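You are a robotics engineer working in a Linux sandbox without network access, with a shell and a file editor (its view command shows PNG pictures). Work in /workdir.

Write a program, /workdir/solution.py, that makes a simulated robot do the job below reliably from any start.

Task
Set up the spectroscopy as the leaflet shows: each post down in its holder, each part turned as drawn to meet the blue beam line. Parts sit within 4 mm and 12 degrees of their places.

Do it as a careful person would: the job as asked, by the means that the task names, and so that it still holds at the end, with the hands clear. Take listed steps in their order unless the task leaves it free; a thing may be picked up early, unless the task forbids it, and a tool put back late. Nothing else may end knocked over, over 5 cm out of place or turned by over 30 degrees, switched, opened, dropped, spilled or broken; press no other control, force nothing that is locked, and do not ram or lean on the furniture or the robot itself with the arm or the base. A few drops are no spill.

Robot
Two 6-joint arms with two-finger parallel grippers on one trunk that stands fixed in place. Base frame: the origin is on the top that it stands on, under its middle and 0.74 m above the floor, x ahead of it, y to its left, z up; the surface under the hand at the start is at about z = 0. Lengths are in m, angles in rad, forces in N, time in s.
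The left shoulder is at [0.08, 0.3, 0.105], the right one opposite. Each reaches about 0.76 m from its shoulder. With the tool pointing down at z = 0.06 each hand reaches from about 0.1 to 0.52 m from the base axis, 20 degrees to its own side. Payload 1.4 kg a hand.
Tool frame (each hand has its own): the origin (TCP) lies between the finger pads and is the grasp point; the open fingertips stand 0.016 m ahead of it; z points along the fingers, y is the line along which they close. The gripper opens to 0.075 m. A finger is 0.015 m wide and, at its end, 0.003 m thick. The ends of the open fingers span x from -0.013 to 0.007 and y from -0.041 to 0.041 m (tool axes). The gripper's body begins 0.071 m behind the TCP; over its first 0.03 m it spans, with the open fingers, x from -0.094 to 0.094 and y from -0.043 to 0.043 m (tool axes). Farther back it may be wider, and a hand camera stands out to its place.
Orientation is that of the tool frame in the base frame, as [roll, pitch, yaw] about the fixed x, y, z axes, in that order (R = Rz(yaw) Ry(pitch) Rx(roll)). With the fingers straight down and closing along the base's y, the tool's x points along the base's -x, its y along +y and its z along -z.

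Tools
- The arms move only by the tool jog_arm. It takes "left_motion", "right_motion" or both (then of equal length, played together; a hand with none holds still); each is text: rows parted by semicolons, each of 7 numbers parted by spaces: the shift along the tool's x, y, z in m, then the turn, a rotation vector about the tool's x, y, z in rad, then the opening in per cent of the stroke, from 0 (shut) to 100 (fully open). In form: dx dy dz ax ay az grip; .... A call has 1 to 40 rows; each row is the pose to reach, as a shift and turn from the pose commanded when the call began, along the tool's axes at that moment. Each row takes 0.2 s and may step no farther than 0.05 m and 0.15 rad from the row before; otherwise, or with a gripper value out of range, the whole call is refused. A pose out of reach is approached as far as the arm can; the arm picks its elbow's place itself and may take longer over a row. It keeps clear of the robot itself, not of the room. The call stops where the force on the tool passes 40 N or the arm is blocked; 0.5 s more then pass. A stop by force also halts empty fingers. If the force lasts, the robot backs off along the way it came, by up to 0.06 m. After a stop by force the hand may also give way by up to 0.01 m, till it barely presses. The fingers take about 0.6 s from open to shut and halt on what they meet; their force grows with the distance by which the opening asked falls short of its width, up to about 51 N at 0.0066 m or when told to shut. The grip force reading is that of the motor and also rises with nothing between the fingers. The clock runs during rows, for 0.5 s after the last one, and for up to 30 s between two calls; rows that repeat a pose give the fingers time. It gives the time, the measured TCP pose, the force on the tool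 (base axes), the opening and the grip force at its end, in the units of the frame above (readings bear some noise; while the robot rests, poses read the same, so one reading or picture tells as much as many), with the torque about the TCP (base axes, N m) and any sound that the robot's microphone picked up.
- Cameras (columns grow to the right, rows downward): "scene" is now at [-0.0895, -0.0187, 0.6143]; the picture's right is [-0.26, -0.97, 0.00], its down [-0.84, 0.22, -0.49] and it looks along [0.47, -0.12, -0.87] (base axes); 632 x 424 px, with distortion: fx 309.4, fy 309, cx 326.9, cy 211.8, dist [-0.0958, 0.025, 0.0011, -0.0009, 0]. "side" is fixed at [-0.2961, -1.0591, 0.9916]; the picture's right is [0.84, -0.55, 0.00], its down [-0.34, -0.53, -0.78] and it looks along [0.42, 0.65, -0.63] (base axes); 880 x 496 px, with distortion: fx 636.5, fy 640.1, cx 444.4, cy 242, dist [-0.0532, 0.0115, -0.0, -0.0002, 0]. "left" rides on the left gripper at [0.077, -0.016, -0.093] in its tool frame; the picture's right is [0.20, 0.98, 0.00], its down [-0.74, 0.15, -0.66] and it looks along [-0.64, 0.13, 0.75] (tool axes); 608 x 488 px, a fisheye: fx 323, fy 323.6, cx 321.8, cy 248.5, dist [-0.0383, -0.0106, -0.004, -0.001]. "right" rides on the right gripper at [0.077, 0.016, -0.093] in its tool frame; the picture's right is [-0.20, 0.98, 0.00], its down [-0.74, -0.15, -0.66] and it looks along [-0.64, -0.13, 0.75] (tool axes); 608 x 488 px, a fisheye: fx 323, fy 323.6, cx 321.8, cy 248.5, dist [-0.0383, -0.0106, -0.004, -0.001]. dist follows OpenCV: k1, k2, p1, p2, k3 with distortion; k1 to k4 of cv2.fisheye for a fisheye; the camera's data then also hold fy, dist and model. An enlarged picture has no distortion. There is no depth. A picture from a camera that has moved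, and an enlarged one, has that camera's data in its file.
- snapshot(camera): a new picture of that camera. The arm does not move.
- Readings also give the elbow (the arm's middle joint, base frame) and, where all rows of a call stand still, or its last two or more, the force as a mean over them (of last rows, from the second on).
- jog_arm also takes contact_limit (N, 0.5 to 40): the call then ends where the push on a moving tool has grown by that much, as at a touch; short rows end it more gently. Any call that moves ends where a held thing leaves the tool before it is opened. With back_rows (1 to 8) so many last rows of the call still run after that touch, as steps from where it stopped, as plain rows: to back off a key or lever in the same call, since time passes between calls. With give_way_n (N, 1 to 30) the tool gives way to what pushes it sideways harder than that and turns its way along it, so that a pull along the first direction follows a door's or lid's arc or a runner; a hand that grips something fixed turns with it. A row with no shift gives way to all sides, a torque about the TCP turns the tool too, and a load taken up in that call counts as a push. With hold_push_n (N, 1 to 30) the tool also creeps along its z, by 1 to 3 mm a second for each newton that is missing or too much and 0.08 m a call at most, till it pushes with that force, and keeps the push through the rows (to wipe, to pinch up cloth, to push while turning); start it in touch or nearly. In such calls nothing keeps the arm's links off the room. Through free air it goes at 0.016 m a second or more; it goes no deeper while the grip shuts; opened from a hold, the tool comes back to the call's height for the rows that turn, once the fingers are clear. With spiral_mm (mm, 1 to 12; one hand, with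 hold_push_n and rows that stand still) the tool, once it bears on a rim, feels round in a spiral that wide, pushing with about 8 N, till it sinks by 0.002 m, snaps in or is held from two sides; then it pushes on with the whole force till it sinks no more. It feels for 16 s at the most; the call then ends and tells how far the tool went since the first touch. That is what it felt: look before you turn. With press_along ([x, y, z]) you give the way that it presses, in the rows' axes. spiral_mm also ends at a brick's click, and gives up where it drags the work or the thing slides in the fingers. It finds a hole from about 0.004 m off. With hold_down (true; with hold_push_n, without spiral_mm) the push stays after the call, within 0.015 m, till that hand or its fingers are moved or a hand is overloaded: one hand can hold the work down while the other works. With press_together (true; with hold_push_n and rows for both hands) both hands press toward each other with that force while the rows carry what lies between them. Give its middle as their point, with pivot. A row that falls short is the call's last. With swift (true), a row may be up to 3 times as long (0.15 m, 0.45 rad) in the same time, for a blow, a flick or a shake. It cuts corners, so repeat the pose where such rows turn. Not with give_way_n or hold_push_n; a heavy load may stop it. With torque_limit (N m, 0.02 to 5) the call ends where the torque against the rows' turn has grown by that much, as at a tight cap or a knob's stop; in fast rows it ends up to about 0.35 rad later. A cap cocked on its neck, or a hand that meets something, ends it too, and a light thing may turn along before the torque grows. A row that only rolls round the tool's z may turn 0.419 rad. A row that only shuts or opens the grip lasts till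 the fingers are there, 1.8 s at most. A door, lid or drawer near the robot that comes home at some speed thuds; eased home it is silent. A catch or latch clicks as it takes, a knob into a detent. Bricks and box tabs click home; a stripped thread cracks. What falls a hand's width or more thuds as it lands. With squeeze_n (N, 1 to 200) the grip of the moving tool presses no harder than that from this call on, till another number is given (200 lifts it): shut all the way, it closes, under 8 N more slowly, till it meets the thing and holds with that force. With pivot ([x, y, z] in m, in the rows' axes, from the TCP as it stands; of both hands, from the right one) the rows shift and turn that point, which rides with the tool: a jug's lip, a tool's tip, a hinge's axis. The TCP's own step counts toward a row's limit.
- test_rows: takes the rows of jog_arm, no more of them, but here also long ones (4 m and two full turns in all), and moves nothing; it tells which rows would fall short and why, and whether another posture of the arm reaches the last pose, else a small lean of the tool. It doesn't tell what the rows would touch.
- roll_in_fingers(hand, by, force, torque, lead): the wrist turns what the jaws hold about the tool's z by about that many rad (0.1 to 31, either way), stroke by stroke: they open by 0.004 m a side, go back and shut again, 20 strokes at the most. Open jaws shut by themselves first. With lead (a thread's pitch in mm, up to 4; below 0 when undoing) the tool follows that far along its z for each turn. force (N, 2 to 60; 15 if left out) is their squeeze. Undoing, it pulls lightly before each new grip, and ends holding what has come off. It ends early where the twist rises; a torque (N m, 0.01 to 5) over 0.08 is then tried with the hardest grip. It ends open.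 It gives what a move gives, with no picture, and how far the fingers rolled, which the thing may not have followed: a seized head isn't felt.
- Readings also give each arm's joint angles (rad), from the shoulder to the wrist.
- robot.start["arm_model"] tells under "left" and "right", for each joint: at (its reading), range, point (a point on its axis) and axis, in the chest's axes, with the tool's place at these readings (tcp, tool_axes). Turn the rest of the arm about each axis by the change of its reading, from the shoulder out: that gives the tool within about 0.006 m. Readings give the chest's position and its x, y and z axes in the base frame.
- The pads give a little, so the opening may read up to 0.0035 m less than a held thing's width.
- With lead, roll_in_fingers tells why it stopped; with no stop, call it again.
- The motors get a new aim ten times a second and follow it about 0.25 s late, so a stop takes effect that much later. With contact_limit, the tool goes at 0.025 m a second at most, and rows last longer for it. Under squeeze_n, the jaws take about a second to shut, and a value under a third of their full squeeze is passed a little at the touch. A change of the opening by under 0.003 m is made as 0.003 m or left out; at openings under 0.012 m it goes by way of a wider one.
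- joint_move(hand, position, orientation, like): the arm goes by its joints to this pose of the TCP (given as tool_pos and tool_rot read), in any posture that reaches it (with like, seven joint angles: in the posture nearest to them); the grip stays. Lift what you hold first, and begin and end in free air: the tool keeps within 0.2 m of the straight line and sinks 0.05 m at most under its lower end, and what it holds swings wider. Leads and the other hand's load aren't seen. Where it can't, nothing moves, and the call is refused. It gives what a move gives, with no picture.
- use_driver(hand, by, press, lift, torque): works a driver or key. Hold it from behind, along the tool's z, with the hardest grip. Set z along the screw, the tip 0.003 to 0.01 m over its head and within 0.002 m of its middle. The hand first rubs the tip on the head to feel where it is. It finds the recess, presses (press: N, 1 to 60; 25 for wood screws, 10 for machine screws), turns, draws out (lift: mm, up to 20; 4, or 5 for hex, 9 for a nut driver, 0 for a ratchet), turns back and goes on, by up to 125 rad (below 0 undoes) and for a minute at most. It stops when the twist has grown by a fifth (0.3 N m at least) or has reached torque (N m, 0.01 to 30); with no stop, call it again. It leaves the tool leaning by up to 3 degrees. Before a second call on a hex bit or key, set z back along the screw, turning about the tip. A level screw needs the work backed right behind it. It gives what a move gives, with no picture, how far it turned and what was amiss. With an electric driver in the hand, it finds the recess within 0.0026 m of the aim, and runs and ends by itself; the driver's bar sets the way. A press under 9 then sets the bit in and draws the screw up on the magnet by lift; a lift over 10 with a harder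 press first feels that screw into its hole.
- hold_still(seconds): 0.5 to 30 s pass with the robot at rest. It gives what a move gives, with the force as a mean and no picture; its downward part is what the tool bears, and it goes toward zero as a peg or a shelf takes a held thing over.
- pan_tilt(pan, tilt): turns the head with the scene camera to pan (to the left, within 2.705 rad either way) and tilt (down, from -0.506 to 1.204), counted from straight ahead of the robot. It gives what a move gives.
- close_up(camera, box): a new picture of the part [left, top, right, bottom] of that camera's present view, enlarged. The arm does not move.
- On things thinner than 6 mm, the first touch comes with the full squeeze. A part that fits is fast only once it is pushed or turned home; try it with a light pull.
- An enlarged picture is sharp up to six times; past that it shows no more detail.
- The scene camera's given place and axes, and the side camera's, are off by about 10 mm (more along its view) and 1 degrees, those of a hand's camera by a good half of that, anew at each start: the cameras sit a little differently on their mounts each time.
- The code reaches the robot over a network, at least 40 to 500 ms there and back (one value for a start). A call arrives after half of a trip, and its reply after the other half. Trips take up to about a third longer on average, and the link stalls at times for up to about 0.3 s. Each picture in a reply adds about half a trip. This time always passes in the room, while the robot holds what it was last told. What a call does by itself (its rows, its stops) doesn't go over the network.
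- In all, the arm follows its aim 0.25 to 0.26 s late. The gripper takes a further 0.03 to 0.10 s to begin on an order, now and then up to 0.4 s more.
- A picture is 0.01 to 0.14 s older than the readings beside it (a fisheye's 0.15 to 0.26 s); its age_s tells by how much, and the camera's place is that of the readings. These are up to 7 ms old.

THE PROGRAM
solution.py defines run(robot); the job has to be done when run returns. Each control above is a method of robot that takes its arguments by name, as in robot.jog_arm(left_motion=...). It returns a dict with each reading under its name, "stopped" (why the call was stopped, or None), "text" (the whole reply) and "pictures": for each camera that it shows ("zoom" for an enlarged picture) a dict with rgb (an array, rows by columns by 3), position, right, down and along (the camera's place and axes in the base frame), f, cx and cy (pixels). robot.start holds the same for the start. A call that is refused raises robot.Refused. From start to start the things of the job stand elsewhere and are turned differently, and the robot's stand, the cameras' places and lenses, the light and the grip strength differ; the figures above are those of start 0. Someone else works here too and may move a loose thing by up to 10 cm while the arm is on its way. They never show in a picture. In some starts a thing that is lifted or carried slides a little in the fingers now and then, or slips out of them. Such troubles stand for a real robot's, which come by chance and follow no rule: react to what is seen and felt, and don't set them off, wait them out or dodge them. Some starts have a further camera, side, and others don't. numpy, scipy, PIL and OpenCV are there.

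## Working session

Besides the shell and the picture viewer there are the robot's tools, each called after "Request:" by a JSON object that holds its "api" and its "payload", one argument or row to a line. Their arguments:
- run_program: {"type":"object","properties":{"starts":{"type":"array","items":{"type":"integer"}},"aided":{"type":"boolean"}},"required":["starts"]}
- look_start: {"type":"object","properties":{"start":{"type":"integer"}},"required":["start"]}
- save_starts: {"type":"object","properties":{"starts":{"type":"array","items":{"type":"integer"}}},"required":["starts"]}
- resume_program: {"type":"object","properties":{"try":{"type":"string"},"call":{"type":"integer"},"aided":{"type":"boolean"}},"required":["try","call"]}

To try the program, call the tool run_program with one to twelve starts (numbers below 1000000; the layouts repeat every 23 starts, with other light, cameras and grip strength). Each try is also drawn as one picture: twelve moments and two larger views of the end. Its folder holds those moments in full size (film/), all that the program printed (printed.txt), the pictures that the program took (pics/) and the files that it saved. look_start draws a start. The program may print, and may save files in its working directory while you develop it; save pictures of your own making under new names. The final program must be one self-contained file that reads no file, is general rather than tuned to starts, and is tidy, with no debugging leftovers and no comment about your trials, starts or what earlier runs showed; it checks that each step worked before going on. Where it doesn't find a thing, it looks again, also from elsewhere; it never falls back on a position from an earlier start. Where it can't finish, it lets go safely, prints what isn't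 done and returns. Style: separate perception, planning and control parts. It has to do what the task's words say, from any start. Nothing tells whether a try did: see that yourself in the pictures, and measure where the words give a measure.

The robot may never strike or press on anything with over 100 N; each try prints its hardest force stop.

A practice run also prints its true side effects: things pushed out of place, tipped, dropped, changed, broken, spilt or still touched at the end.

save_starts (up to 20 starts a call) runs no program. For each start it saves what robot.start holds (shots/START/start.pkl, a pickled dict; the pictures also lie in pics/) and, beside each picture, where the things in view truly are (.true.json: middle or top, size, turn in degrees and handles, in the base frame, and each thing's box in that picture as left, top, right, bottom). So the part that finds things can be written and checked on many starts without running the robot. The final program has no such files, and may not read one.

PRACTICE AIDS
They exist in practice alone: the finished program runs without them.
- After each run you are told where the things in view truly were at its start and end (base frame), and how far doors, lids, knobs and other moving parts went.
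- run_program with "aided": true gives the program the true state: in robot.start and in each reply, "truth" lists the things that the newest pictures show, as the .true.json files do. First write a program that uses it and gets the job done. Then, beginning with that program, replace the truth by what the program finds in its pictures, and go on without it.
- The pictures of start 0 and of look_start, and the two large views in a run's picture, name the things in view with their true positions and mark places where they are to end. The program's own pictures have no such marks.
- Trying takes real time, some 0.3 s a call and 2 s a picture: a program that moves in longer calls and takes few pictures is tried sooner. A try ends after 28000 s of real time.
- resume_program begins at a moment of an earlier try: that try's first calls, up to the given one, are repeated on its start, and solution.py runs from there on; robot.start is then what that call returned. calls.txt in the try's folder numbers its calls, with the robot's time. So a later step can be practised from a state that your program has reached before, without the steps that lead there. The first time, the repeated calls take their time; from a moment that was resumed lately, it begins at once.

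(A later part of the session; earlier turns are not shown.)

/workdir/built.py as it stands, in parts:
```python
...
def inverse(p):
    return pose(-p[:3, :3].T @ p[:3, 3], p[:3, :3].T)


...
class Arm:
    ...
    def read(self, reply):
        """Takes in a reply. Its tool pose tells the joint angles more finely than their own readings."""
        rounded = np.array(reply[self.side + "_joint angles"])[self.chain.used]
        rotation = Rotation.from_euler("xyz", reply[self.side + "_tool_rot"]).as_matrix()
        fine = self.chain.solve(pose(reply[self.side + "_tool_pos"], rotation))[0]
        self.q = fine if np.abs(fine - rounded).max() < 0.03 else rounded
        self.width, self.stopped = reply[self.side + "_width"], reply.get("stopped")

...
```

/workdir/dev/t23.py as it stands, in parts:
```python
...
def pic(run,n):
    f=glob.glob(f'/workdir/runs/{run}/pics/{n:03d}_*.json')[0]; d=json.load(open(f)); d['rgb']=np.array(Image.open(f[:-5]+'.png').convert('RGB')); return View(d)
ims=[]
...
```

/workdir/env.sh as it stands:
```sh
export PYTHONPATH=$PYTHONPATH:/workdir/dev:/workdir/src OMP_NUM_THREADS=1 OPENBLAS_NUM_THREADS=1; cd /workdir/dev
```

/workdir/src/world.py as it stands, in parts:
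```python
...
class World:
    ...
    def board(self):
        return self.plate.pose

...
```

```bash
cd /workdir; cat src/plan.py src/job.py
```

```text
from space import *
#--
# ======================================================================
# Planning, part 2: grasps, and the transfers that take a part to its place
# ======================================================================

BACK = 38 * MM
TIGHT = 2.5 * MM
TRANSFER_COST = 3.0
FEW_DIRECTIONS, MANY_DIRECTIONS = 24, 72
# How much wider than a part the fingers open, and where on their pads they take it, each with its cost.
SLACKS = ((16 * MM, 0.0), (8 * MM, 1.0))
PAD_POINTS = ((PAD, 0.0), (np.array([-0.5, 0, 11]) * MM, 0.9), (np.array([0.5, 0, 14.5]) * MM, 3.0))


class Grasp:
    """A pose of the tool in a part's frame. The part's own shape leaves the fingers so much slack."""

    def __init__(self, tool, width, slack, cost):
        self.tool, self.width, self.slack, self.cost = tool, width, slack, cost


@lru_cache(maxsize=None)
def grasps_of(kind, count):
    """Every way to bring the fingers to one of a kind's grips, from so many directions round each.

    Only the finer choice has those that come from under a part which usually stands."""
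    grasps, shape = [], kind.shape
    from_under = count > FEW_DIRECTIONS or not kind.has_post or not kind.stands

    def is_clear(tool, balls):
        centres = apply(tool, balls[:, :3])
        near = np.all(np.abs(centres - shape.middle) < shape.high - shape.middle + 1.2 * balls[:, 3:] + MM, axis=1)
        return not near.any() or (shape.distances(centres[near]) - 1.2 * balls[near, 3]).min() > MM

    def is_flat(point, axis, width, along):
        faces = point - 6 * MM * along + np.outer(SIGNS, axis) * width / 2
        return shape.depths(faces).min(1).max() < 0.7 * MM

    for point, axis, width, cost in kind.grips:
        shut = hand_balls(width + 3 * MM, 0)
        sweeps = [np.concatenate([hand_balls(width + slack * share, 0) - (0, 0, back, 0) for share in (0.6, 1)
                                  for back in (0, 7 * MM, 15 * MM, 25 * MM, BACK)]) for slack, _ in SLACKS]
        astray = np.concatenate([finger_balls(width + 8 * MM) + (x * MM, 0, z * MM, 0)
                                 for x, z in ((-3, 0), (3, 0), (0, 4))])
        first = unit(np.cross(axis, X if abs(axis[0]) < 0.9 else Y))
        directions = [turn(axis * 2 * np.pi * k / count) @ first for k in range(count)]
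        for closing, along in ((sign * axis, direction) for sign in SIGNS for direction in directions):
            axes = np.c_[np.cross(closing, along), closing, along]
            for pad, surcharge in PAD_POINTS[:2 + is_flat(point, axis, width, along)]:
                tool = pose(point - axes @ pad, axes)
                if (along[2] < 0.3 or from_under) and is_clear(tool, shut):
                    slack = next((slack for (slack, _), sweep in zip(SLACKS, sweeps) if is_clear(tool, sweep)), None)
                    surcharge += 4 * (kind.has_post and kind.stands and not is_clear(tool, astray))
                    grasps += [Grasp(tool, width, slack, cost + surcharge)] if slack else []
    return grasps


class Place:
    """A pose in which a part may be left: in a holder (by number), on carriers, or loose."""

    def __init__(self, where, cost=0.0, holder=None, carriers=(), final=False):
        self.pose, self.cost, self.holder, self.carriers, self.final = where, cost, holder, carriers, final
        self.lift = 41 * MM if holder is not None else 30 * MM


class Rating:
    """What each grasp costs each arm at a place: to hold the part there (0), and to lift it too (1).

    Till an entry is checked for room, its cost is the least that it could be."""

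    def __init__(self, place, count):
        self.place, self.costs = place, np.full((2, 2, count), np.inf)
        self.q, self.openings = np.zeros((3, 2, count, 6), np.float32), np.zeros((2, count))
        self.checked, self.batch = np.zeros((2, count), bool), 8


class Transfer:
    """One grasp of one arm takes a part from place to place, or swings it round in its holder."""

    def __init__(self, arm, grasp, source, target, openings, cost=0.0, swing=None):
        self.arm, self.grasp, self.source, self.target = arm, grasp, source, target
        self.openings, self.cost, self.swing = openings, cost, swing


def holder_of(world, part):
    """Number of the holder that a part's post is in, or None."""
    local = inverse(world.board) @ part.pose
    distances = np.linalg.norm(HOLDERS - local[:2, 3], axis=1)
    inside = distances.min() < 5 * MM and local[2, 2] > 0.98 and local[2, 3] < HOLDER_TOP - 5 * MM
    return int(distances.argmin()) if part.kind.has_post and inside else None


def in_holder(world, number, yaw):
    return world.board @ pose((*HOLDERS[number], HOLDER_FLOOR), turn(Z * yaw))


class Planner:
    """Finds the cheapest chain of transfers that brings one part to one of its goals.

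    Shunned are tool poses (arm, pose, cost) at which something went wrong before. Ignored things count as absent."""

    def __init__(self, world, arms, space_of, part, grasps, shunned, ignored=()):
        self.world, self.arms, self.space_of, self.part = world, arms, space_of, part
        self.grasps, self.shunned, self.ignored = list(grasps), shunned, [part, *ignored]
        self.bearer = next((arm for arm in arms if arm.held is part), None)
        if self.bearer:
            self.grasps.append(Grasp(inverse(self.bearer.hold), self.bearer.grasp.width, self.bearer.grasp.slack, 0.0))
        self.tools, self.widths, self.slacks, self.own_costs = (
            np.array([getattr(grasp, name) for grasp in self.grasps]) for name in ("tool", "width", "slack", "cost"))
        self.start = self.rate(Place(part.pose, holder=None if self.bearer else holder_of(world, part),
                                     carriers=world.under(part)))
        self.riders = [rider for rider in world.riders(part) if rider not in ignored]
        if self.riders:
            self.start.costs[1] = np.inf
        if self.bearer:
            self.start.costs[:], self.start.checked[:] = np.inf, True
            self.start.costs[1, arms.index(self.bearer), -1] = 0

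    def rate(self, place):
        """Rates the grasps at a place by reach, by lean and by how flatly the camera looks."""
        rating, tools = Rating(place, len(self.grasps)), place.pose @ self.tools
        tips = np.array([(x, y, 15.5, 0) for x in (-5.3, 6.6) for y in (-1, 1)]) * MM
        heights = [moved_balls(tools, balls)[..., 2] - balls[:, 3] for balls in (tips, HAND_CORNERS)]
        floor = BOARD_TOP if place.holder is not None else 0.0
        numbers = np.flatnonzero((heights[0].min(1) - np.abs(tools[:, 2, 1]) * self.widths / 2 > floor)
                                 & (heights[1].min(1) > floor) & (tools[:, 2, 2] < -0.07))
        tools = tools[numbers]
        for side, arm in enumerate(self.arms):
            q, margins = arm.solve(np.array([tools, tools @ pose(-Z * BACK), pose(Z * place.lift) @ tools]))
            margins = np.minimum.accumulate(np.where(np.abs(q - q[0]).max(2) < 0.8, margins, -1))[1:]
            lean = np.arccos(-tools[:, 2, 2].clip(-1, 1))
            cost = (lean / 0.9) ** 2 + self.own_costs[numbers] / 2
            cost += 2 * ramp(lean, 0.7, 1.3) * (place.holder is not None)
            cost += 1.2 * ramp(tools[:, 2, :3] @ unit(arm.model.camera[:3, 3] - PAD), 0.65, 0.25)
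            for tool, surcharge in ((tool, surcharge) for other, tool, surcharge in self.shunned if other is arm):
                apart = np.linalg.norm((tools - tool)[:, :3] / (0.6, 0.6, 0.6, 0.03), axis=(1, 2))
                cost = cost + surcharge * np.exp(-apart ** 2)
            rating.q[:, side, numbers] = q
            rating.costs[:, side, numbers] = np.where(margins > 0.03, cost + 1.5 * ramp(margins, 0.15, 0.03), np.inf)
        return rating

    def check(self, rating, side, order):
        """Adds the cost of lacking room and sight to a batch of an arm's grasps, taken in this order."""
        numbers = order[~rating.checked[side, order] & np.isfinite(rating.costs[0, side, order])][:rating.batch]
        rating.checked[side, numbers], rating.batch = True, min(2 * rating.batch, 128)
        arm, place = self.arms[side], rating.place
        space, least = self.space_of(arm, self.ignored, place.carriers), np.full((2, len(numbers)), np.inf)
        lens, tools, widths = arm.model.camera[:3, 3], place.pose @ self.tools[numbers], self.widths[numbers]
        shut = np.zeros(len(numbers))
        for width in np.unique(widths):
            shut[widths == width] = space.room(moved_balls(tools[widths == width], finger_balls(width)))
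        for slack, surcharge in SLACKS:
            openings = np.minimum(widths + slack, STROKE)
            worth = (self.slacks[numbers] >= slack) & (least[1] > surcharge + 0.5)
            for opening in np.unique(openings[worth]):
                some = np.flatnonzero(worth & (openings == opening))
                taken, backed, lifted = rating.q[:, side, numbers[some]].astype(float)
                q = np.r_[np.linspace(taken, backed, 4), [lifted]].reshape(-1, 6)
                room, own = np.minimum.accumulate(space.gaps(q, opening)[:2].reshape(2, 5, -1), axis=1)[:, -2:]
                room = np.minimum(room, shut[some])
                costs = 5 * ramp(room, 15 * MM, TIGHT) ** 2 + 5 * ramp(own, 25 * MM, 4 * MM) ** 2 + surcharge
                costs += 14 * ramp(room, TIGHT, MM) + 14 * ramp(own, 4 * MM, -MM)
                costs[(room < MM) | (own < -MM)] = np.inf
                better = (costs[1] < least[1, some]) | (np.isinf(least[1, some]) & (costs[0] < least[0, some]))
                least[:, some[better]], rating.openings[side, numbers[some[better]]] = costs[:, better], opening
        sight = np.array([(*(lens + share * (PAD - lens)), (4 + 10 * share) * MM) for share in (0.25, 0.4, 0.55, 0.7)])
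        least += 4 * ramp(space.room(moved_balls(tools, sight)), 0, -10 * MM)
        if place.holder is not None or place.final:
            cameras = arm.model.tool(rating.q[2, side, numbers].astype(float)) @ arm.model.camera
            sights = apply(self.world.board, DOTS) - cameras[:, None, :3, 3]
            dots = ((unit(sights) @ cameras[:, :3, 2:3])[..., 0] > 0.8).sum(1)
            least += 2 * ramp(dots, 25, 5)
        rating.costs[:, side, numbers] += least

    def cost_of_picking(self):
        while True:
            costs = self.start.costs[1]
            side, number = np.unravel_index(np.argmin(costs), costs.shape)
            if self.start.checked[side, number] or np.isinf(costs[side, number]):
                return costs[side, number]
            self.check(self.start, side, np.argsort(costs[side], kind="stable"))

    def links(self, source, ratings):
        """The best transfer from a rated place to each of the others: (target, cost, costs, ratings passed, swing)."""
        for target in ratings:
            yield target, source.costs[1] + target.costs[1], [source, target], None
        ring = [rating for rating in ratings if rating.place.holder == source.place.holder is not None]
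        for sign in SIGNS:
            swings = [(sign * (heading(r.place.pose) - heading(source.place.pose)) + 0.01) % (2 * np.pi) - 0.01
                      for r in ring]
            passed, last_swing, worst = [source], 0.0, source.costs[0]
            for swing, target in sorted(zip(swings, ring), key=lambda pair: pair[0]):
                if swing - last_swing > 0.6:
                    break
                steady = np.abs(target.q[0] - passed[-1].q[0]).max(2) < 1.0
                worst = np.where(steady, np.maximum(worst, target.costs[0]), np.inf)
                passed, last_swing = passed + [target], swing
                yield target, source.costs[0] + worst + 0.2 * swing - 1.0, passed, sign * swing

    def shortest(self, ratings, limit):
        """Cost and links of the cheapest chain by the ratings as they stand."""
        chains, done = {self.start: (0.0, [])}, set()
        to_come = TRANSFER_COST - 1 + min(rating.costs[0].min() for rating in ratings if rating.place.final), 0.0
        while len(done) < len(chains):
            source = min((r for r in chains if r not in done), key=lambda r: chains[r][0] + to_come[r.place.final])
            cost, chain = chains[source]
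            if source.place.final:
                return cost, chain
            done.add(source)
            for target, costs, passed, swing in self.links(source, ratings):
                total = cost + TRANSFER_COST + costs.min() + target.place.cost
                if total + to_come[target.place.final] < limit and total < chains.get(target, (np.inf,))[0]:
                    chains[target] = (total, chain + [(costs, passed, swing)])
        return np.inf, []

    def cheapest(self, ratings, limit=60.0):
        """Checks the room along the cheapest chain till one holds. Gives its cost and its transfers."""
        while True:
            cost, chain = self.shortest(ratings, limit)
            transfers, sure = [], True
            for costs, passed, swing in chain:
                side, number = np.unravel_index(np.argmin(costs), costs.shape)
                for rating in passed:
                    if not rating.checked[side, number]:
                        self.check(rating, side, np.argsort(costs[side], kind="stable"))
                        sure = False
                ends = passed[0], passed[-1]
                transfers.append(Transfer(self.arms[side], self.grasps[number], *(end.place for end in ends),
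                                          [end.openings[side, number] for end in ends], costs[side, number], swing))
            if sure:
                return cost, transfers

    def is_free(self, place, margin):
        points, holder = apply(place.pose, self.part.shape.hull_points), place.holder
        passed = [self.world.plate, *self.ignored, *self.riders, *place.carriers]
        return all(thing.shape.distances(apply(inverse(thing.pose), points)).min() > margin
                   for thing in self.world.things(but=passed + ([] if holder is None else [self.world.holders[holder]]))
                   if np.linalg.norm(thing.centre - points[0]) < thing.shape.radius + 0.15)

    def holder_places(self, number, yaws, cost):
        places = [Place(in_holder(self.world, number, yaw), cost, number) for yaw in yaws]
        return [place for place in places if self.is_free(place, 3 * MM)]

    def table_spots(self):
        """Free spots of the table, among the things that are known to stand on it."""
        things, kind = self.world.things(but=[self.part]), self.part.kind
        hull = ConvexHull([thing.centre[:2] for thing in things + [self.part]] + self.world.trodden).equations
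        spots, chosen = grid_over(((0.15, 0.55), (-0.6, 0.6)), 0.02), []
        spots = spots[(spots[:, :2] @ hull[:, :2].T + hull[:, 2]).max(1) < 0]
        room = np.min([thing.shape.distances(apply(inverse(thing.pose), spots + Z * z)) for thing in things
                       for z in (0.02, 0.07)], axis=0)
        room = np.minimum(room - kind.shape.radius, 0.05)
        for wish in [self.part.centre] + [(x, y * s, 0) for x, y in ((0.25, 0.05), (0.35, 0.35)) for s in SIGNS]:
            apart = np.min([np.linalg.norm(spots - other, axis=1) for other in chosen + [Z]], axis=0)
            chosen.append(spots[np.argmax(room - 0.15 * np.linalg.norm(spots - wish, axis=1) - (apart < 0.08))])
        return chosen

    def table_places(self):
        """Places on the table, with the part lying as it does or, by a quarter turn at most, nearer to its usual way.

        To lay down a part that stands on its post is costly, and to balance it on its post is the last resort."""
        kind, up = self.part.kind, self.part.pose[2, :3]
        rests = [rest @ twin[:3, :3] for rest in kind.usual_rests + kind.other_rests for twin in kind.symmetries]
        steady = [rest for rest in rests if not kind.has_post or rest[2, 2] < 0.9]
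        present = max(steady, key=lambda rest: rest[2] @ up)
        usual = kind.usual_rests[0] if not kind.has_post or not kind.stands else present
        between = max(steady, key=lambda rest: min(rest[2] @ up, rest[2] @ kind.usual_rests[0][2]))
        chosen = [usual] if kind.name == "cell" and abs(up[0]) < 0.5 else [present, between, usual]
        chosen += [np.eye(3)] * (kind.has_post and kind.stands)
        return self.laid_out([rest for k, rest in enumerate(chosen)
                              if all(rest[2] @ other[2] < 0.99 for other in chosen[:k])])

    def places_as_held(self):
        """Places on the table for a part that hangs so askew that an upright hand has to let it go as it is."""
        arm = self.bearer
        behind_tips = 19 * MM - apply(arm.hold, self.part.shape.corners)[:, 2].max()
        return self.laid_out([turn_between(arm.tool[:3, 2], -Z) @ (arm.tool @ arm.hold)[:3, :3]], max(behind_tips, 0))

    def laid_out(self, rests, height=0.0):
        """Free places on the table for each of these ways to lie, turned every way."""
        shape, kind, standing = self.part.shape, self.part.kind, self.part.pose[2, 2] > 0.9
        poses = [pose(spot - rotation @ shape.middle * (1, 1, 0) + Z * (height - lowest(shape, pose(rotation=rotation))),
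                      rotation)
                 for spot in self.table_spots() for rotation in (spin @ rest for rest in rests for spin in spins(8))]
        places = [Place(where, 1.5 + kind.has_post * (10.0 if where[2, 2] > 0.9 else 4.5 * standing)) for where in poses]
        return [place for place in places if self.is_free(place, 10 * MM) and PLATE.distances(
            apply(inverse(self.world.board) @ place.pose, shape.hull_points) * (1, 1, 0) + Z * 0.015).min() > 5 * MM]

    def spare_places(self, barred=None):
        """Places to leave the part in for a while: empty holders other than the barred one, and the table."""
        taken = [barred] + [holder_of(self.world, part) for part in self.world.parts if not part.held]
        numbers = [number for number in range(len(HOLDERS)) if number not in taken and self.part.kind.has_post]
        return [place for number in numbers
                for place in self.holder_places(number, np.arange(6) * np.pi / 3, 1.0)] + self.table_places()

    def leave(self, places):
        """Transfers that bring the part to any one of the places."""
        ratings = [self.rate(Place(p.pose, p.cost, p.holder, p.carriers, final=True)) for p in places]
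        transfers = self.cheapest(ratings)[1] if places else []
        for transfer in transfers:
            transfer.target = next(place for place in places if place.pose is transfer.target.pose)
        return transfers

    def plan(self, goals, thorough):
        """Cost and transfers to one of the goals, by way of other places only where that pays."""
        if not self.is_free(goals[0], MM):
            return np.inf, []
        ratings, own = [self.rate(goal) for goal in goals], goals[0].holder
        best = self.cheapest(ratings)
        if own is not None and (best[0] > TRANSFER_COST + 5 or self.start.place.holder == own):
            yaw = heading(inverse(self.world.board) @ goals[0].pose)
            yaws = [yaw + k * np.pi / 6 for k in range(12) if k % (12 // self.part.kind.fold)]
            ratings += [self.rate(place) for place in self.holder_places(own, yaws, 0.0)]
            best = self.cheapest(ratings)
        if thorough and best[0] > 2 * TRANSFER_COST + 6 and np.isfinite(self.start.costs[1]).any():
            ratings += [self.rate(place) for place in self.spare_places(own)]
            best = self.cheapest(ratings, min(best[0] + 0.01, 60.0))
        return best
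from hands import *
#--
# ======================================================================
# The job
# ======================================================================

TRIES_BY_ROUND = (16, 24, 32)
EASY, HARD = 13.0, 26.0


def distance_to(points, point):
    """Distance from a point to the nearest of the points, seen from above."""
    return np.linalg.norm((np.array(points) - point)[:, :2], axis=1).min()


class Job:
    def __init__(self, robot):
        self.scout = Scout(robot)
        self.world, self.arms, self.hands = self.scout.world, self.scout.arms, Hands(self.scout)
        self.accepted, self.awkward, self.shunned = set(), set(), []
        self.tries, self.most_tries = dict.fromkeys(STEPS, 0), 0

    def is_done(self, name):
        """Whether a step is met. Once it was, or after many tries, the task's own limits are enough."""
        lenient = name in self.accepted or self.tries[name] > 5
        return part_of(self.world, name, 1.5 if lenient else 1.0) is not None

    def planner(self, part, ignored=()):
        shunned = [entry for kind, *entry in self.shunned if kind is part.kind]
        grasps = grasps_of(part.kind, MANY_DIRECTIONS if part.kind in self.awkward else FEW_DIRECTIONS)
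        return Planner(self.world, self.arms, self.scout.space, part, grasps, shunned, ignored)

    def spare_parts(self, name):
        """The parts that no other step has taken."""
        taken = [part_of(self.world, other, 1.5) for other in STEPS if other != name]
        return [part for part in self.world.parts if part not in taken]

    def plan(self, name):
        """The cost of a step, the part to take for it, and that part's transfers.

        A kind of part that proves awkward is given a finer choice of grasps from then on."""
        parts = [part for part in self.spare_parts(name) if part.kind is STEPS[name][0]]
        goals, best = goals_of(self.world, name), (np.inf, None, [])
        planners = [self.planner(part) for part in [part for part in parts if part.held] or parts]
        for thorough, planner in [(thorough, planner) for thorough in (False, True) for planner in planners]:
            if not thorough or best[0] > EASY:
                cost, transfers = planner.plan(goals, thorough)
                best = min(best, (cost, planner.part, transfers), key=lambda plan: plan[0])
        trace('plan', name, best)
        if best[0] > HARD and parts and STEPS[name][0] not in self.awkward:
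            self.awkward.add(STEPS[name][0])
            return self.plan(name)
        return best

    def plan_aside(self, part, points):
        """A plan for leaving a part somewhere else, well away from the points."""
        planner = self.planner(part)
        places = [place for place in planner.spare_places() if distance_to(points, place.pose[:3, 3]) > 0.15]
        transfers = planner.leave(places)
        return sum(transfer.cost for transfer in transfers) if transfers else np.inf, part, transfers

    def plan_room(self, name):
        """A plan for moving aside a part that is in the way of a step, a loose one if that will do."""
        spare, goals = self.spare_parts(name), goals_of(self.world, name)
        for others in (spare, self.world.parts):
            for part in (part for part in spare if part.kind is STEPS[name][0]):
                ends = [part.centre, goals[0].pose[:3, 3]]
                near = sorted((other for other in others if other is not part and other not in goals[0].carriers
                               and distance_to(ends, other.centre) < 0.14),
                              key=lambda other: distance_to(ends, other.centre))[:4]
                for group in [[other] for other in near] + [near[:count] for count in range(2, len(near) + 1)]:
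                    for other in group if self.planner(part, group).plan(goals, True)[1] else ():
                        if (plan := self.plan_aside(other, ends))[2]:
                            trace('plan', 'room for ' + name, plan)
                            return plan
        return np.inf, None, []

    def forestall(self):
        """Moves aside, while there is room, any part that those set up before it would hem in."""
        world, seats = self.world, [holder.centre for holder in self.world.holders]
        for part in [part for part in world.parts if distance_to(seats, part.centre) < 0.14]:
            last = max(number for number, step in enumerate(STEPS.values()) if step[0] is part.kind)
            world.foreseen = [Thing(kind.shape, goals_of(world, name)[0].pose)
                              for name, (kind, _, _) in list(STEPS.items())[:last] if kind.has_post]
            later, world.foreseen = self.planner(part).cost_of_picking(), []
            if later > 7 and part in world.parts:
                cost, _, transfers = self.plan_aside(part, seats)
                trace('plan', 'early %s, later %.1f, now' % (part.kind.name, later), (cost, part, transfers))
                if later > cost + 3:
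                    self.attempt(part, transfers[0])
                    self.set_down()

    def attempt(self, part, transfer):
        """Makes a transfer, and puts right what is known of the table if it fails."""
        try:
            self.hands.carry_out(part, transfer)
        except Trouble as trouble:
            print(trouble)
            arm = transfer.arm
            tool = transfer.target.pose @ inverse(arm.hold) if arm.held else part.pose @ transfer.grasp.tool
            self.shunned.append((part.kind, arm, tool, trouble.cost))
            if isinstance(trouble, Lost):
                self.scout.find_again(trouble.part)
            if isinstance(trouble, BoardInDoubt):
                self.scout.find_board_again()
            if isinstance(trouble, Slid) and part.held and not trouble.made_out:
                planner = self.planner(part)
                for laying_down in planner.leave(planner.table_places())[:1]:
                    self.attempt(part, laying_down)

    def set_down(self):
        """Frees the hands: what they hold goes back to where it came from, or to any free place."""
        for arm in self.arms:
            for _ in range(5):
                if arm.held:
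                    planner = self.planner(arm.held)
                    transfers = planner.leave([self.hands.source] + planner.spare_places())
                    for transfer in (transfers or planner.leave(planner.places_as_held()))[:1]:
                        self.attempt(arm.held, transfer)

    def do_step(self, name, limit):
        """Works at a step for as long as there is a plan for it that costs less than the limit."""
        failures, self.scout.board_confirmed = 0, False
        while not self.is_done(name) and goals_of(self.world, name) and self.tries[name] < self.most_tries:
            cost, part, transfers = self.plan(name)
            holding = any(arm.held for arm in self.arms)
            if not transfers and not holding and limit == np.inf:
                cost, part, transfers = self.plan_room(name)
            if not holding and not cost < limit:
                break
            self.tries[name] += 1
            if transfers:
                self.attempt(part, transfers[0])
            failures = failures + 1 if any(arm.held for arm in self.arms) else 0
            if failures > 3 or not transfers or part.kind is not STEPS[name][0]:
                self.set_down()
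        self.set_down()
        if self.is_done(name):
            self.accepted.add(name)

    def do_stage(self, names):
        """Does the steps of one of the leaflet's pictures. A hard one waits till the others have made room."""
        for limit, doubting in ((EASY + 6, False), (100.0, True), (np.inf, False), (np.inf, True), (np.inf, False)):
            for name in names:
                try:
                    self.do_step(name, limit)
                    if doubting and not self.is_done(name) and goals_of(self.world, name):
                        self.scout.look_again([part for part in self.spare_parts(name) if part.kind is STEPS[name][0]],
                                              limit == np.inf)
                        self.do_step(name, limit)
                except Trouble as trouble:
                    print(trouble)
                    self.tries[name] += 1

    def run(self):
        self.scout.survey()
        self.forestall()
        for most_tries in TRIES_BY_ROUND:
            self.most_tries = most_tries
            for names in STAGES:
                self.do_stage(names)
            self.scout.review()
            if all(map(self.is_done, STEPS)):
                break

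    def finish(self):
        """Lets go of everything and takes the hands clear."""
        if self.world.plate:
            self.set_down()
        for arm in self.arms:
            self.scout.park(arm)


def run(robot):
    job = Job(robot)
    for phase in (job.run, job.finish):
        try:
            phase()
        except Exception as error:
            trace('error')
            print(f"Could not go on: {error}")
    undone = [name for name in STEPS if job.world.plate is None or not job.is_done(name)]
    print("Not done: " + ", ".join(undone) if undone else "All parts are set up.")
```

```bash
cd /workdir; cat runs/043_start142/pics/737_left.json; echo; grep -c -E "snapshot|close_up" runs/043_start142/calls.txt; ls runs/043_start142/pics/*.png | wc -l; grep -E "snapshot|close_up" runs/043_start142/calls.txt | awk '{n++; if ($1>=716 && $1<=748) print n, $0}';  grep -E "snapshot|close_up" runs/043_start176/calls.txt | awk '{n++; if ($1>=935 && $1<=990) print n, $0}'; ls runs/043_start142/pics | grep png | sort -n | head -20
```

```text
{"position": [0.1845, -0.0627, 0.1762], "right": [0.1824, -0.9609, 0.2085], "down": [-0.9613, -0.1298, 0.2432], "along": [-0.2066, -0.2447, -0.9473], "f": 323.0, "cx": 321.8, "cy": 248.5, "fy": 323.6, "dist": [-0.0383, -0.0106, -0.004, -0.001], "model": "fisheye", "age_s": 0.185}
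453
457
156 716 1175.8 s snapshot
157 720 1184.1 s snapshot
158 728 1198.6 s snapshot
159 731 1205.7 s snapshot
160 734 1209.7 s snapshot
161 738 1219.3 s snapshot
162 743 1230.0 s snapshot
163 744 1230.1 s close_up
164 745 1230.2 s close_up
165 746 1230.3 s close_up
166 748 1231.9 s snapshot
211 935 1493.2 s snapshot
212 938 1498.3 s snapshot
213 942 1506.8 s snapshot
214 945 1510.6 s snapshot
215 950 1523.1 s snapshot
216 955 1527.7 s snapshot
217 965 1546.6 s snapshot
218 968 1548.4 s snapshot
219 975 1560.6 s snapshot
220 978 1565.4 s snapshot
221 981 1570.2 s snapshot
222 985 1579.7 s snapshot
223 989 1587.2 s snapshot
224 990 1587.3 s close_up
000_left.png
000_right.png
000_scene.png
000_side.png
005_scene.png
006_zoom.png
007_zoom.png
008_zoom.png
010_scene.png
011_zoom.png
012_zoom.png
013_zoom.png
015_scene.png
016_zoom.png
017_zoom.png
018_zoom.png
020_scene.png
021_zoom.png
022_zoom.png
023_zoom.png
```

```bash
cd /workdir; . ./env.sh; python - <<'E'
import re
s=open('t23.py').read()
s=s.replace("""    f=glob.glob(f'/workdir/runs/{run}/pics/{n:03d}_*.json')[0]; d""","""    calls=[int(l.split()[0]) for l in open(f'/workdir/runs/{run}/calls.txt') if 'snapshot' in l or 'close_up' in l]
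    fs=sorted([f for f in glob.glob(f'/workdir/runs/{run}/pics/*.json') if not f.split('/')[-1].startswith('000')],key=lambda f:int(f.split('/')[-1].split('_')[0]))
    f=fs[calls.index(n)]; print(f); d""")
open('t23.py','w').write(s)
E
time python t23.py
```

```text
/workdir/runs/043_start142/pics/783_left.json
/workdir/runs/043_start142/pics/786_left.jsonTraceback (most recent call last):
  File "/workdir/dev/t23.py", line 17, in <module>
    v=pic(run,n); fit=sight_board(v,W.board,[]); v.pose=W.board@inverse(fit[0]); v.on_dots=True; views.append(v)
                                                                        ~~~^^^
TypeError: 'NoneType' object is not subscriptable

real	0m1.148s
user	0m1.038s
sys	0m0.097s
```

```bash
cd /workdir; sed -n 1,30p runs/043_start142/calls.txt; wc -l runs/043_start142/calls.txt;  sed -n 715,750p runs/043_start142/calls.txt; ls runs/043_start142/pics | grep png | sort -n | sed -n 155,172p | tr '\n' ' '; grep -n -E "^ *(119|120|121|122|123)[0-9]" runs/043_start142/log.txt | cut -c1-200
```

```text
1 5.0 s jog_arm
2 10.0 s jog_arm
3 11.3 s pan_tilt
4 11.3 s snapshot
5 11.4 s close_up
6 11.6 s close_up
7 11.7 s close_up
8 13.1 s pan_tilt
9 13.2 s snapshot
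10 13.3 s close_up
11 13.4 s close_up
12 13.7 s close_up
13 15.1 s pan_tilt
14 15.1 s snapshot
15 15.2 s close_up
16 15.3 s close_up
17 15.4 s close_up
18 17.5 s pan_tilt
19 17.6 s snapshot
20 17.7 s close_up
21 17.8 s close_up
22 17.9 s close_up
23 19.4 s pan_tilt
24 19.5 s snapshot
25 19.6 s close_up
26 19.7 s close_up
27 19.8 s close_up
28 33.9 s test_rows
29 39.3 s jog_arm
30 39.4 s snapshot
1711 runs/043_start142/calls.txt
715 1175.8 s jog_arm
716 1175.8 s snapshot
717 1178.6 s jog_arm
718 1181.2 s jog_arm
719 1184.0 s jog_arm
720 1184.1 s snapshot
721 1186.7 s jog_arm
722 1188.9 s jog_arm
723 1191.4 s jog_arm
724 1193.2 s jog_arm
725 1194.0 s jog_arm
726 1195.2 s jog_arm
727 1198.5 s jog_arm
728 1198.6 s snapshot
729 1199.2 s test_rows
730 1205.6 s jog_arm
731 1205.7 s snapshot
732 1205.9 s test_rows
733 1209.6 s jog_arm
734 1209.7 s snapshot
735 1209.9 s test_rows
736 1216.5 s jog_arm
737 1219.2 s jog_arm
738 1219.3 s snapshot
739 1221.2 s test_rows
740 1227.8 s jog_arm
741 1228.5 s jog_arm
742 1230.0 s pan_tilt
743 1230.0 s snapshot
744 1230.1 s close_up
745 1230.2 s close_up
746 1230.3 s close_up
747 1231.8 s pan_tilt
748 1231.9 s snapshot
749 1232.0 s close_up
750 1232.1 s close_up
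737_left.png 740_left.png 749_left.png 751_left.png 760_left.png 768_left.png 772_left.png 780_left.png 783_left.png 786_left.png 791_left.png 796_scene.png 797_zoom.png 798_zoom.png 799_zoom.png 801_scene.png 802_zoom.png 803_zoom.png 
```

```bash
cd /workdir; cat src/scout.py
```

```text
from goals import *
#--
# ======================================================================
# Control: moving about, and looking
# ======================================================================

HEAD_SWEEP = ((0.0, 0.0), (0.5, 0.32), (0.9, 0.64), (-0.5, -0.32), (-0.9, -0.64))
SEEN = 0.22


class Scout:
    """Takes the arms and the head round to build up and correct the picture of the table."""

    def __init__(self, robot):
        self.robot, self.head_error = robot, np.eye(4)
        self.arms = [Arm(robot, side) for side in ("left", "right")]
        self.world = World([arm.chain.base for arm in self.arms])
        self.random, self.missed, self.board_confirmed = np.random.default_rng(1), set(), False

    def other(self, arm):
        return self.arms[self.arms[0] is arm]

    def space(self, arm, ignored=(), carriers=()):
        return Space(self.world, arm, self.other(arm), ignored, carriers)

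    def go(self, arm, q, carriers=()):
        """Takes an arm to the joint angles by a free path, with the other arm out of the way."""
        if q is not PARK:
            self.park(self.other(arm))
        for _ in range(3):
            space = self.space(arm, carriers=carriers)
            try:
                if arm.travel(space.route(q, self.random), calm=q is not PARK):
                    arm.correction = np.eye(4)
                    return
            except Barred:
                if not arm.work_free(space.ways_out()):
                    raise
            arm.check_hold()
        raise Trouble("the arm was stopped on its way")

    def tour(self, arm, target, distances, count):
        """Takes the hand's camera to viewpoints round a target; yields at each one that it gets to."""
        postures = self.space(arm).viewpoints(target, distances, count, self.random)
        while postures:
            try:
                self.go(arm, postures.pop(np.argmin(np.abs(np.array(postures) - arm.q).max(1))))
            except Trouble as trouble:
                if isinstance(trouble, Lost):
                    raise
                continue
            yield self.look(arm, target) if arm.model.calibrated else arm.look()

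    def park(self, arm):
        if np.abs(arm.q - PARK).max() > 0.15:
            self.go(arm, PARK)

    def head_picture(self, points=None):
        """The scene camera's whole view, or the part of it that shows the points, enlarged."""
        if points is None:
            view = self.head_view = View(self.robot.snapshot(camera="scene")["pictures"]["scene"])
        else:
            pixels, size = self.head_view.project(points), np.array(self.head_view.size)
            half = size * np.clip((np.ptp(pixels, axis=0) / size).max(), 1 / 6, 0.99) / 2
            middle = np.clip((pixels.min(0) + pixels.max(0)) / 2, half, size - half)
            box = [int(value) for value in np.r_[middle - half, middle + half]]
            view = View(self.robot.close_up(camera="scene", box=box)["pictures"]["zoom"])
        view.pose = view.stated @ self.head_error
        return view

    def head_standpoint(self, area):
        """Whole and enlarged views of an area from the head, with the robot's own parts that block them."""
        for arm in self.arms:
            self.park(arm)
        views, corners = [], np.array([(a * 0.13, b * 0.19, z) for a in SIGNS for b in SIGNS for z in (0, 0.1)])
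        for pan, y in HEAD_SWEEP:
            if area[1][0] - 0.16 < y < area[1][1] + 0.16:
                self.robot.pan_tilt(pan=pan, tilt=1.0)
                views.append(self.head_picture())
                views += [self.head_picture(corners + (x, y, 0)) for x in (0.12, 0.34, 0.56)
                          if area[0][0] - 0.12 < x < area[0][1] + 0.12]
        return views, [np.concatenate([POLE_BALLS[:8]] + [arm.balls() for arm in self.arms])]

    def hand_standpoint(self, arm, view):
        return [view], arm.fingers() + [np.r_[POLE_BALLS, self.other(arm).balls(), arm_balls(arm.chain, arm.q)[:13]]]

    def find_board(self, views, blockers, turns, area):
        score, board = find_fixture(views, BOARD, "black", turns, area, 9 * MM, blockers, 0.02)
        if score < 0.25:
            raise Trouble("the breadboard was not found")
        return board

    def survey(self):
        """Finds the board, calibrates the cameras and the arms on it, and finds everything else."""
        for arm in self.arms:
            for corners in ([arm.q - np.eye(6)[1] * 0.5, PARK], [PARK], [PARK]):
                if arm.travel(corners, calm=False):
                    break
        head = views, blockers = self.head_standpoint(self.world.area)
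        board = self.find_board(views[::4], blockers, spins(60), ((0.1, 0.52), (-0.48, 0.48)))
        self.head_error, board = calibrate_head(views, board, blockers)
        self.world.put_board(board)
        find_fixtures(self.world, views, blockers[0])
        find_missing(self.world, [head], [head], 0, self.world.area)
        standpoints = [head]
        for arm in sorted(self.arms, key=lambda arm: -np.linalg.norm(arm.chain.base - board[:3, 3])):
            standpoints += self.calibrate(arm)
        self.search(standpoints)
        self.world.trodden = [part.centre[:2] for part in self.world.parts]

    def calibrate(self, arm):
        """Looks at the board from several postures to learn the errors of an arm and its camera."""
        world, shots = self.world, []
        for _ in range(3):
            shots += [(view, arm.q) for view in self.tour(arm, world.board[:3, 3], (0.22, 0.32), 6)]
            if not shots:
                continue
            arm.model.camera = camera_from_fingers([shot[0] for shot in shots], arm.width, arm.model.stated_camera)
            arm.model.sightings = []
            for view, q in shots:
                view.pose = arm.model.tool(q) @ arm.model.camera
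                if fit := sight_board(view, world.board, arm.fingers(arm.model.tool(q))):
                    arm.model.learn(q, world.board @ inverse(fit[0]), apply(world.board, fit[1]))
            if len(arm.model.sightings) >= 4:
                break
        else:
            raise Trouble(f"the {arm.side} arm could not be calibrated")
        trace('calibrated', arm)
        arm.model.calibrated = True
        for view, q in shots:
            view.pose = arm.model.tool(q) @ arm.model.camera
        parked = np.r_[POLE_BALLS, self.other(arm).balls(PARK)]
        return [([view], arm.fingers(arm.model.tool(q)) + [parked]) for view, q in shots]

    def search(self, standpoints, near=()):
        """Looks for the missing parts: where they may be, then all over, and in more and more ways."""
        world, hints, visited = self.world, [], []
        for thoroughness in (0, 1):
            hints += find_missing(world, standpoints[:1], standpoints, thoroughness, world.area)
        sweep = [(arm.chain.base + (x, out * np.sign(arm.chain.base[1]), 0.03), 0.2)
                 for arm in sorted(self.arms, key=lambda arm: -np.abs(arm.q - PARK).max())
                 for x, out in ((0.12, 0.0), (0.1, 0.2), (0.45, 0.15), (0.48, -0.15))]
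        spots = [(point, 0.13) for point in near]
        while missing_kinds(world) and len(visited) < 20:
            hints = [(score, part) for score, part in hints if part.kind in dict(missing_kinds(world))
                     and all(np.linalg.norm(part.centre - spot) > 0.03 for spot in visited)]
            score, part = max(hints, key=lambda hint: hint[0], default=(0, None))
            if not spots and not sweep and score < 0.08:
                break
            spot, reach = (spots.pop() if spots else (part.centre, 0.04) if score > 0.08 + 0.02 * len(visited)
                           or not sweep else sweep.pop(0))
            visited.append(spot)
            arm = min(self.arms, key=lambda arm: np.linalg.norm(arm.chain.base - spot))
            fresh = [self.hand_standpoint(arm, view) for view in self.tour(arm, spot, (0.17, 0.28), 2)]
            standpoints += fresh
            for thoroughness in range(2 + (reach < 0.15)):
                hints += find_missing(world, fresh, standpoints, thoroughness, area_round(spot, reach, world.area))
        find_missing(world, standpoints[:1] + standpoints[:0:-2], standpoints, 2, world.area)
        trace('world', self, standpoints)

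    def nearest_arm(self, point):
        """The arm to look at a point with: the nearer one, or the one that is out already."""
        return max(self.arms, key=lambda arm: min(np.abs(arm.q - PARK).max(), 0.2) - (arm.held is not None)
                   - np.linalg.norm(arm.chain.base - point))

    def find_near(self, part):
        """Looks from several sides at where a part was, and at its seat. Tells whether it is there."""
        world, arm = self.world, self.nearest_arm(part.centre)
        views = [self.hand_standpoint(arm, view) for view in self.tour(arm, part.centre, (0.14, 0.2), 3)]
        seats = [goal.pose for name in STEPS if name == part.kind.name and not part.kind.has_post
                 for goal in goals_of(world, name)[:1]]
        shift = 0.7 * MM if all(view.on_dots for (view,), _ in views) else 3 * MM
        world.parts.remove(part)
        find = best_credit(world, part, [part.pose] + seats, views, shift)
        if part.kind.name == "cube" and find[0] < 0.35:
            askew = [seat @ way for seat in seats for way in CUBE_ASKEW]
            find = max(find, best_credit(world, part, askew, views, shift), key=lambda find: find[0])
        world.parts.append(part)
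        share, weight, again = find
        trace('review', part, again, share, weight)
        if share < SEEN + 0.03 or weight < 0.9:
            return False
        part.pose, part.information = again.pose, again.information
        set_line_right(world, part, views, shift)
        return True

    def find_again(self, gone):
        """Looks for a part that is not where it was, and for any other that has left its place with it."""
        world = self.world
        if gone in self.on_board() and self.find_near(gone):
            return
        world.parts.remove(gone)
        head, doubted = self.head_standpoint(world.area), [gone]
        for part in [part for part in world.parts if not part.held]:
            share, weight, _ = credit(world, part, [head])
            if weight > 0.5 and share < 0.12:
                world.parts.remove(part)
                doubted.append(part)
        self.search([head], [part.centre * (1, 1, 0) + 0.03 * Z for part in doubted])
        for part in doubted[1:]:
            if part.kind in dict(missing_kinds(world)) and not overlaps(world, part, world.parts):
                world.parts.append(part)

    def look_again(self, parts, mistrusting):
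        """Checks parts from near by, and searches for what is missing; if mistrusting, also for more of their kind."""
        world, gone = self.world, [part for part in parts if not self.find_near(part)]
        world.parts, world.doubted = [part for part in world.parts if part not in gone], parts * mistrusting
        try:
            if missing_kinds(world):
                self.search([self.head_standpoint(world.area)], [part.centre for part in gone])
        finally:
            world.doubted = []

    def find_board_again(self):
        """Finds the board anew from the head. If it has moved, the parts on it have gone along."""
        world, before, self.board_confirmed = self.world, self.world.board, True
        views, blockers = self.head_standpoint(area_round(before[:3, 3], 0.15))
        turns = [before[:3, :3] @ turn(Z * angle) for angle in np.arange(-0.8, 0.81, 0.1)]
        seen = self.find_board(views, blockers, turns, area_round(before[:3, 3], 0.13))
        fits = [(view, sight_board(view, seen, blockers)) for view in views if view.lens]
        boards = [flattened(view.pose @ fit[0]) for view, fit in fits if fit]
        trace('boards', [gap(board, before) for board in boards])
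        if boards and all(np.any(np.array(gap(board, before)) > (4 * MM, 0.02)) for board in boards):
            for part in self.on_board():
                part.pose = boards[0] @ inverse(before) @ part.pose
            world.put_board(boards[0])

    def on_board(self):
        back = inverse(self.world.board)
        return [part for part in self.world.parts
                if not part.held and np.all(np.abs(apply(back, part.centre)[:2]) < PLATE.high[:2])]

    def look(self, arm, point, learning=False):
        """A picture from the hand. Dots of the board near the point correct the hand's pose."""
        view, board = arm.look(), self.world.board
        near = np.linalg.norm((point - board[:3, 3])[:2]) < 0.2
        fit = fit_dots(view, board, 6 * MM, 5, (3 * MM, 0.004)) if near else None
        if fit:
            camera = board @ inverse(fit[0])
            if learning:
                arm.model.learn(arm.q, camera, apply(board, fit[1]))
            trace('dots', arm, camera, point)
            arm.correction = camera @ inverse(arm.model.tool(arm.q) @ arm.model.camera)
            view.pose = camera
        view.on_dots = bool(fit)
        return view

    def check_board(self, arm, view):
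        """Raises BoardInDoubt if a picture from the hand shows neither dots nor holders where they should be."""
        if view.on_dots or self.board_confirmed:
            return
        things = self.world.things() + arm.fingers()
        sights = np.array([likeness(view, HOLDER, holder.pose, [thing for thing in things if thing is not holder])
                           for holder in self.world.holders])
        scores = sights[sights[:, 1] > 0.4, 0]
        trace('holders', view.on_dots, scores)
        if len(scores) > 1 and scores.max() < 0.25:
            raise BoardInDoubt("the breadboard is not seen where it was")

    def inspect(self, arm, part, shift):
        """Fits a part and its neighbours anew from the hand. Where no dots tell the hand's pose, they do."""
        world, view = self.world, self.look(arm, part.centre)
        blockers, settled = self.hand_standpoint(arm, view)[1], self.on_board()
        if part in settled:
            self.check_board(arm, view)
        set_line_right(world, part, [([view], blockers)], shift)
        near = [thing for thing in world.parts + world.stands if thing is part or thing not in settled
                and np.linalg.norm(thing.centre - part.centre) < 0.07 + thing.shape.radius + part.shape.radius]
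        fits = {thing: refit(view, thing, world.things(but=[thing]) + blockers,
                             0.7 * MM if view.on_dots and thing in settled else shift) for thing in near}
        moves = [again.centre - thing.centre for thing, (score, in_sight, again) in fits.items()
                 if score > 0.3 and in_sight > 0.4]
        back = pose(-np.median(moves, axis=0) if moves and not view.on_dots else 0)
        trace('registered', back, len(moves))
        arm.correction, view.pose = back @ arm.correction, back @ view.pose
        for thing in sorted(set(near) - set(world.stands), key=lambda thing: thing is not part):
            score, in_sight, again = fits[thing]
            again.pose = back @ again.pose
            if thing is part:
                others = world.things(but=[part]) + blockers
                score, again = shaken(view, again, others) if score < 0.35 else (score, again)
                score, again = rolled(world, view, score, again, others)
            if thing not in settled and (score < 0.33 if thing is part else score < 0.1 and in_sight > 0.7):
                elsewhere = self.seek_nearby(view, thing, blockers)
                near_by = gap(elsewhere[1].pose, again.pose)[0] < thing.shape.radius
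                score, again = elsewhere if elsewhere[0] > score + (0.05 if near_by else 0.2) else (score, again)
            trace('update' if thing is part or gap(again.pose, thing.pose)[0] > 0.01 else 'skip', view, thing, again, score, in_sight)
            if score > (SEEN if thing is part else 0.3) and (thing is part or in_sight > 0.4):
                thing.pose, thing.information = again.pose, again.information
            elif thing is part or (score < 0.1 and in_sight > 0.7 and thing.kind not in self.missed):
                self.missed.add(thing.kind)
                raise Lost(thing, "is not where it was")

    def seek_nearby(self, view, part, blockers):
        """The best score of a part round where it was, lessened for being only one view's, and the part there."""
        world, finds = self.world, [(0.0, part)]
        world.parts.remove(part)
        for thoroughness in (0, 1):
            found = search_parts(world, [view], part.kind, 1, blockers, area_round(part.centre, 0.12), thoroughness)
            finds += [(0.85 * score, grounded(world, again)) for score, again in found[:1]
                      if score > 0.35 + 0.12 * thoroughness]
            if finds[-1][0] > 0.42:
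                break
        world.parts.append(part)
        return max(finds, key=lambda find: find[0])

    def review(self):
        """Looks at the parts on the board from several sides, and notes how each one stands."""
        world, arm, standpoints = self.world, self.nearest_arm(self.world.board[:3, 3]), []
        for view in self.tour(arm, world.board[:3, 3] + 0.07 * Z, (0.19, 0.26), 4):
            self.check_board(arm, view)
            standpoints.append(self.hand_standpoint(arm, view))
        for part in self.on_board():
            part.information, part.seen_in = seated_information(part), None
            set_line_right(world, part, standpoints, 0.7 * MM)
            share, weight, again = credit(world, part, standpoints, 0.7 * MM)
            trace('review', part, again, share, weight)
            if weight > 1.5 and share < 0.12:
                return self.find_again(part)
            part.pose = again.pose
            if weight < 1.2 and not world.riders(part):
                self.find_near(part)
```

```bash
cd /workdir; . ./env.sh; python - <<'E'
s=open('t23.py').read()
s=s.replace("""v.pose=W.board@inverse(fit[0]); v.on_dots=True; views.append(v)""","""print('  dots',bool(fit))
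        if fit: v.pose=W.board@inverse(fit[0]); v.on_dots=True; views.append(v)""")
open('t23.py','w').write(s)
E
time python t23.py
```

```text
/workdir/runs/043_start142/pics/783_left.json
  dots True
/workdir/runs/043_start142/pics/786_left.json
  dots False
/workdir/runs/043_start142/pics/791_left.json
  dots False
   review (np.float64(0.28934537663703824), np.float64(0.7095061103617594))
043_start142 False [401.3 177.2 100.8] [ 0. -0.  1.] 0 3s
/workdir/runs/043_start176/pics/1035_left.json
  dots True
/workdir/runs/043_start176/pics/1038_left.json
  dots False
/workdir/runs/043_start176/pics/1042_left.json
  dots True
   review (np.float64(0.45848976343579406), np.float64(2.0))
   line [ 12.   0.   0.   0. -28. -23. -50. -38.   0.   0. -25.  50.]
043_start176 True [378.7  19.8 106.8] [ 0.05 -0.58  0.81] -63 7s
/workdir/runs/043_start176/pics/994_right.json
  dots True
/workdir/runs/043_start176/pics/998_right.json
  dots True
/workdir/runs/043_start176/pics/1001_right.json
  dots True
   review (np.float64(0.516773437791199), np.float64(2.7783676547210443))
   line [ 12.   0. -26. -25.   0.   0.   0.   0. -55. -50. -76. 151.]
043_start176 True [381.2  22.  102.6] [0.25 0.   0.97] -92 13s
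real	0m25.878s
user	0m25.204s
sys	0m0.124s
```

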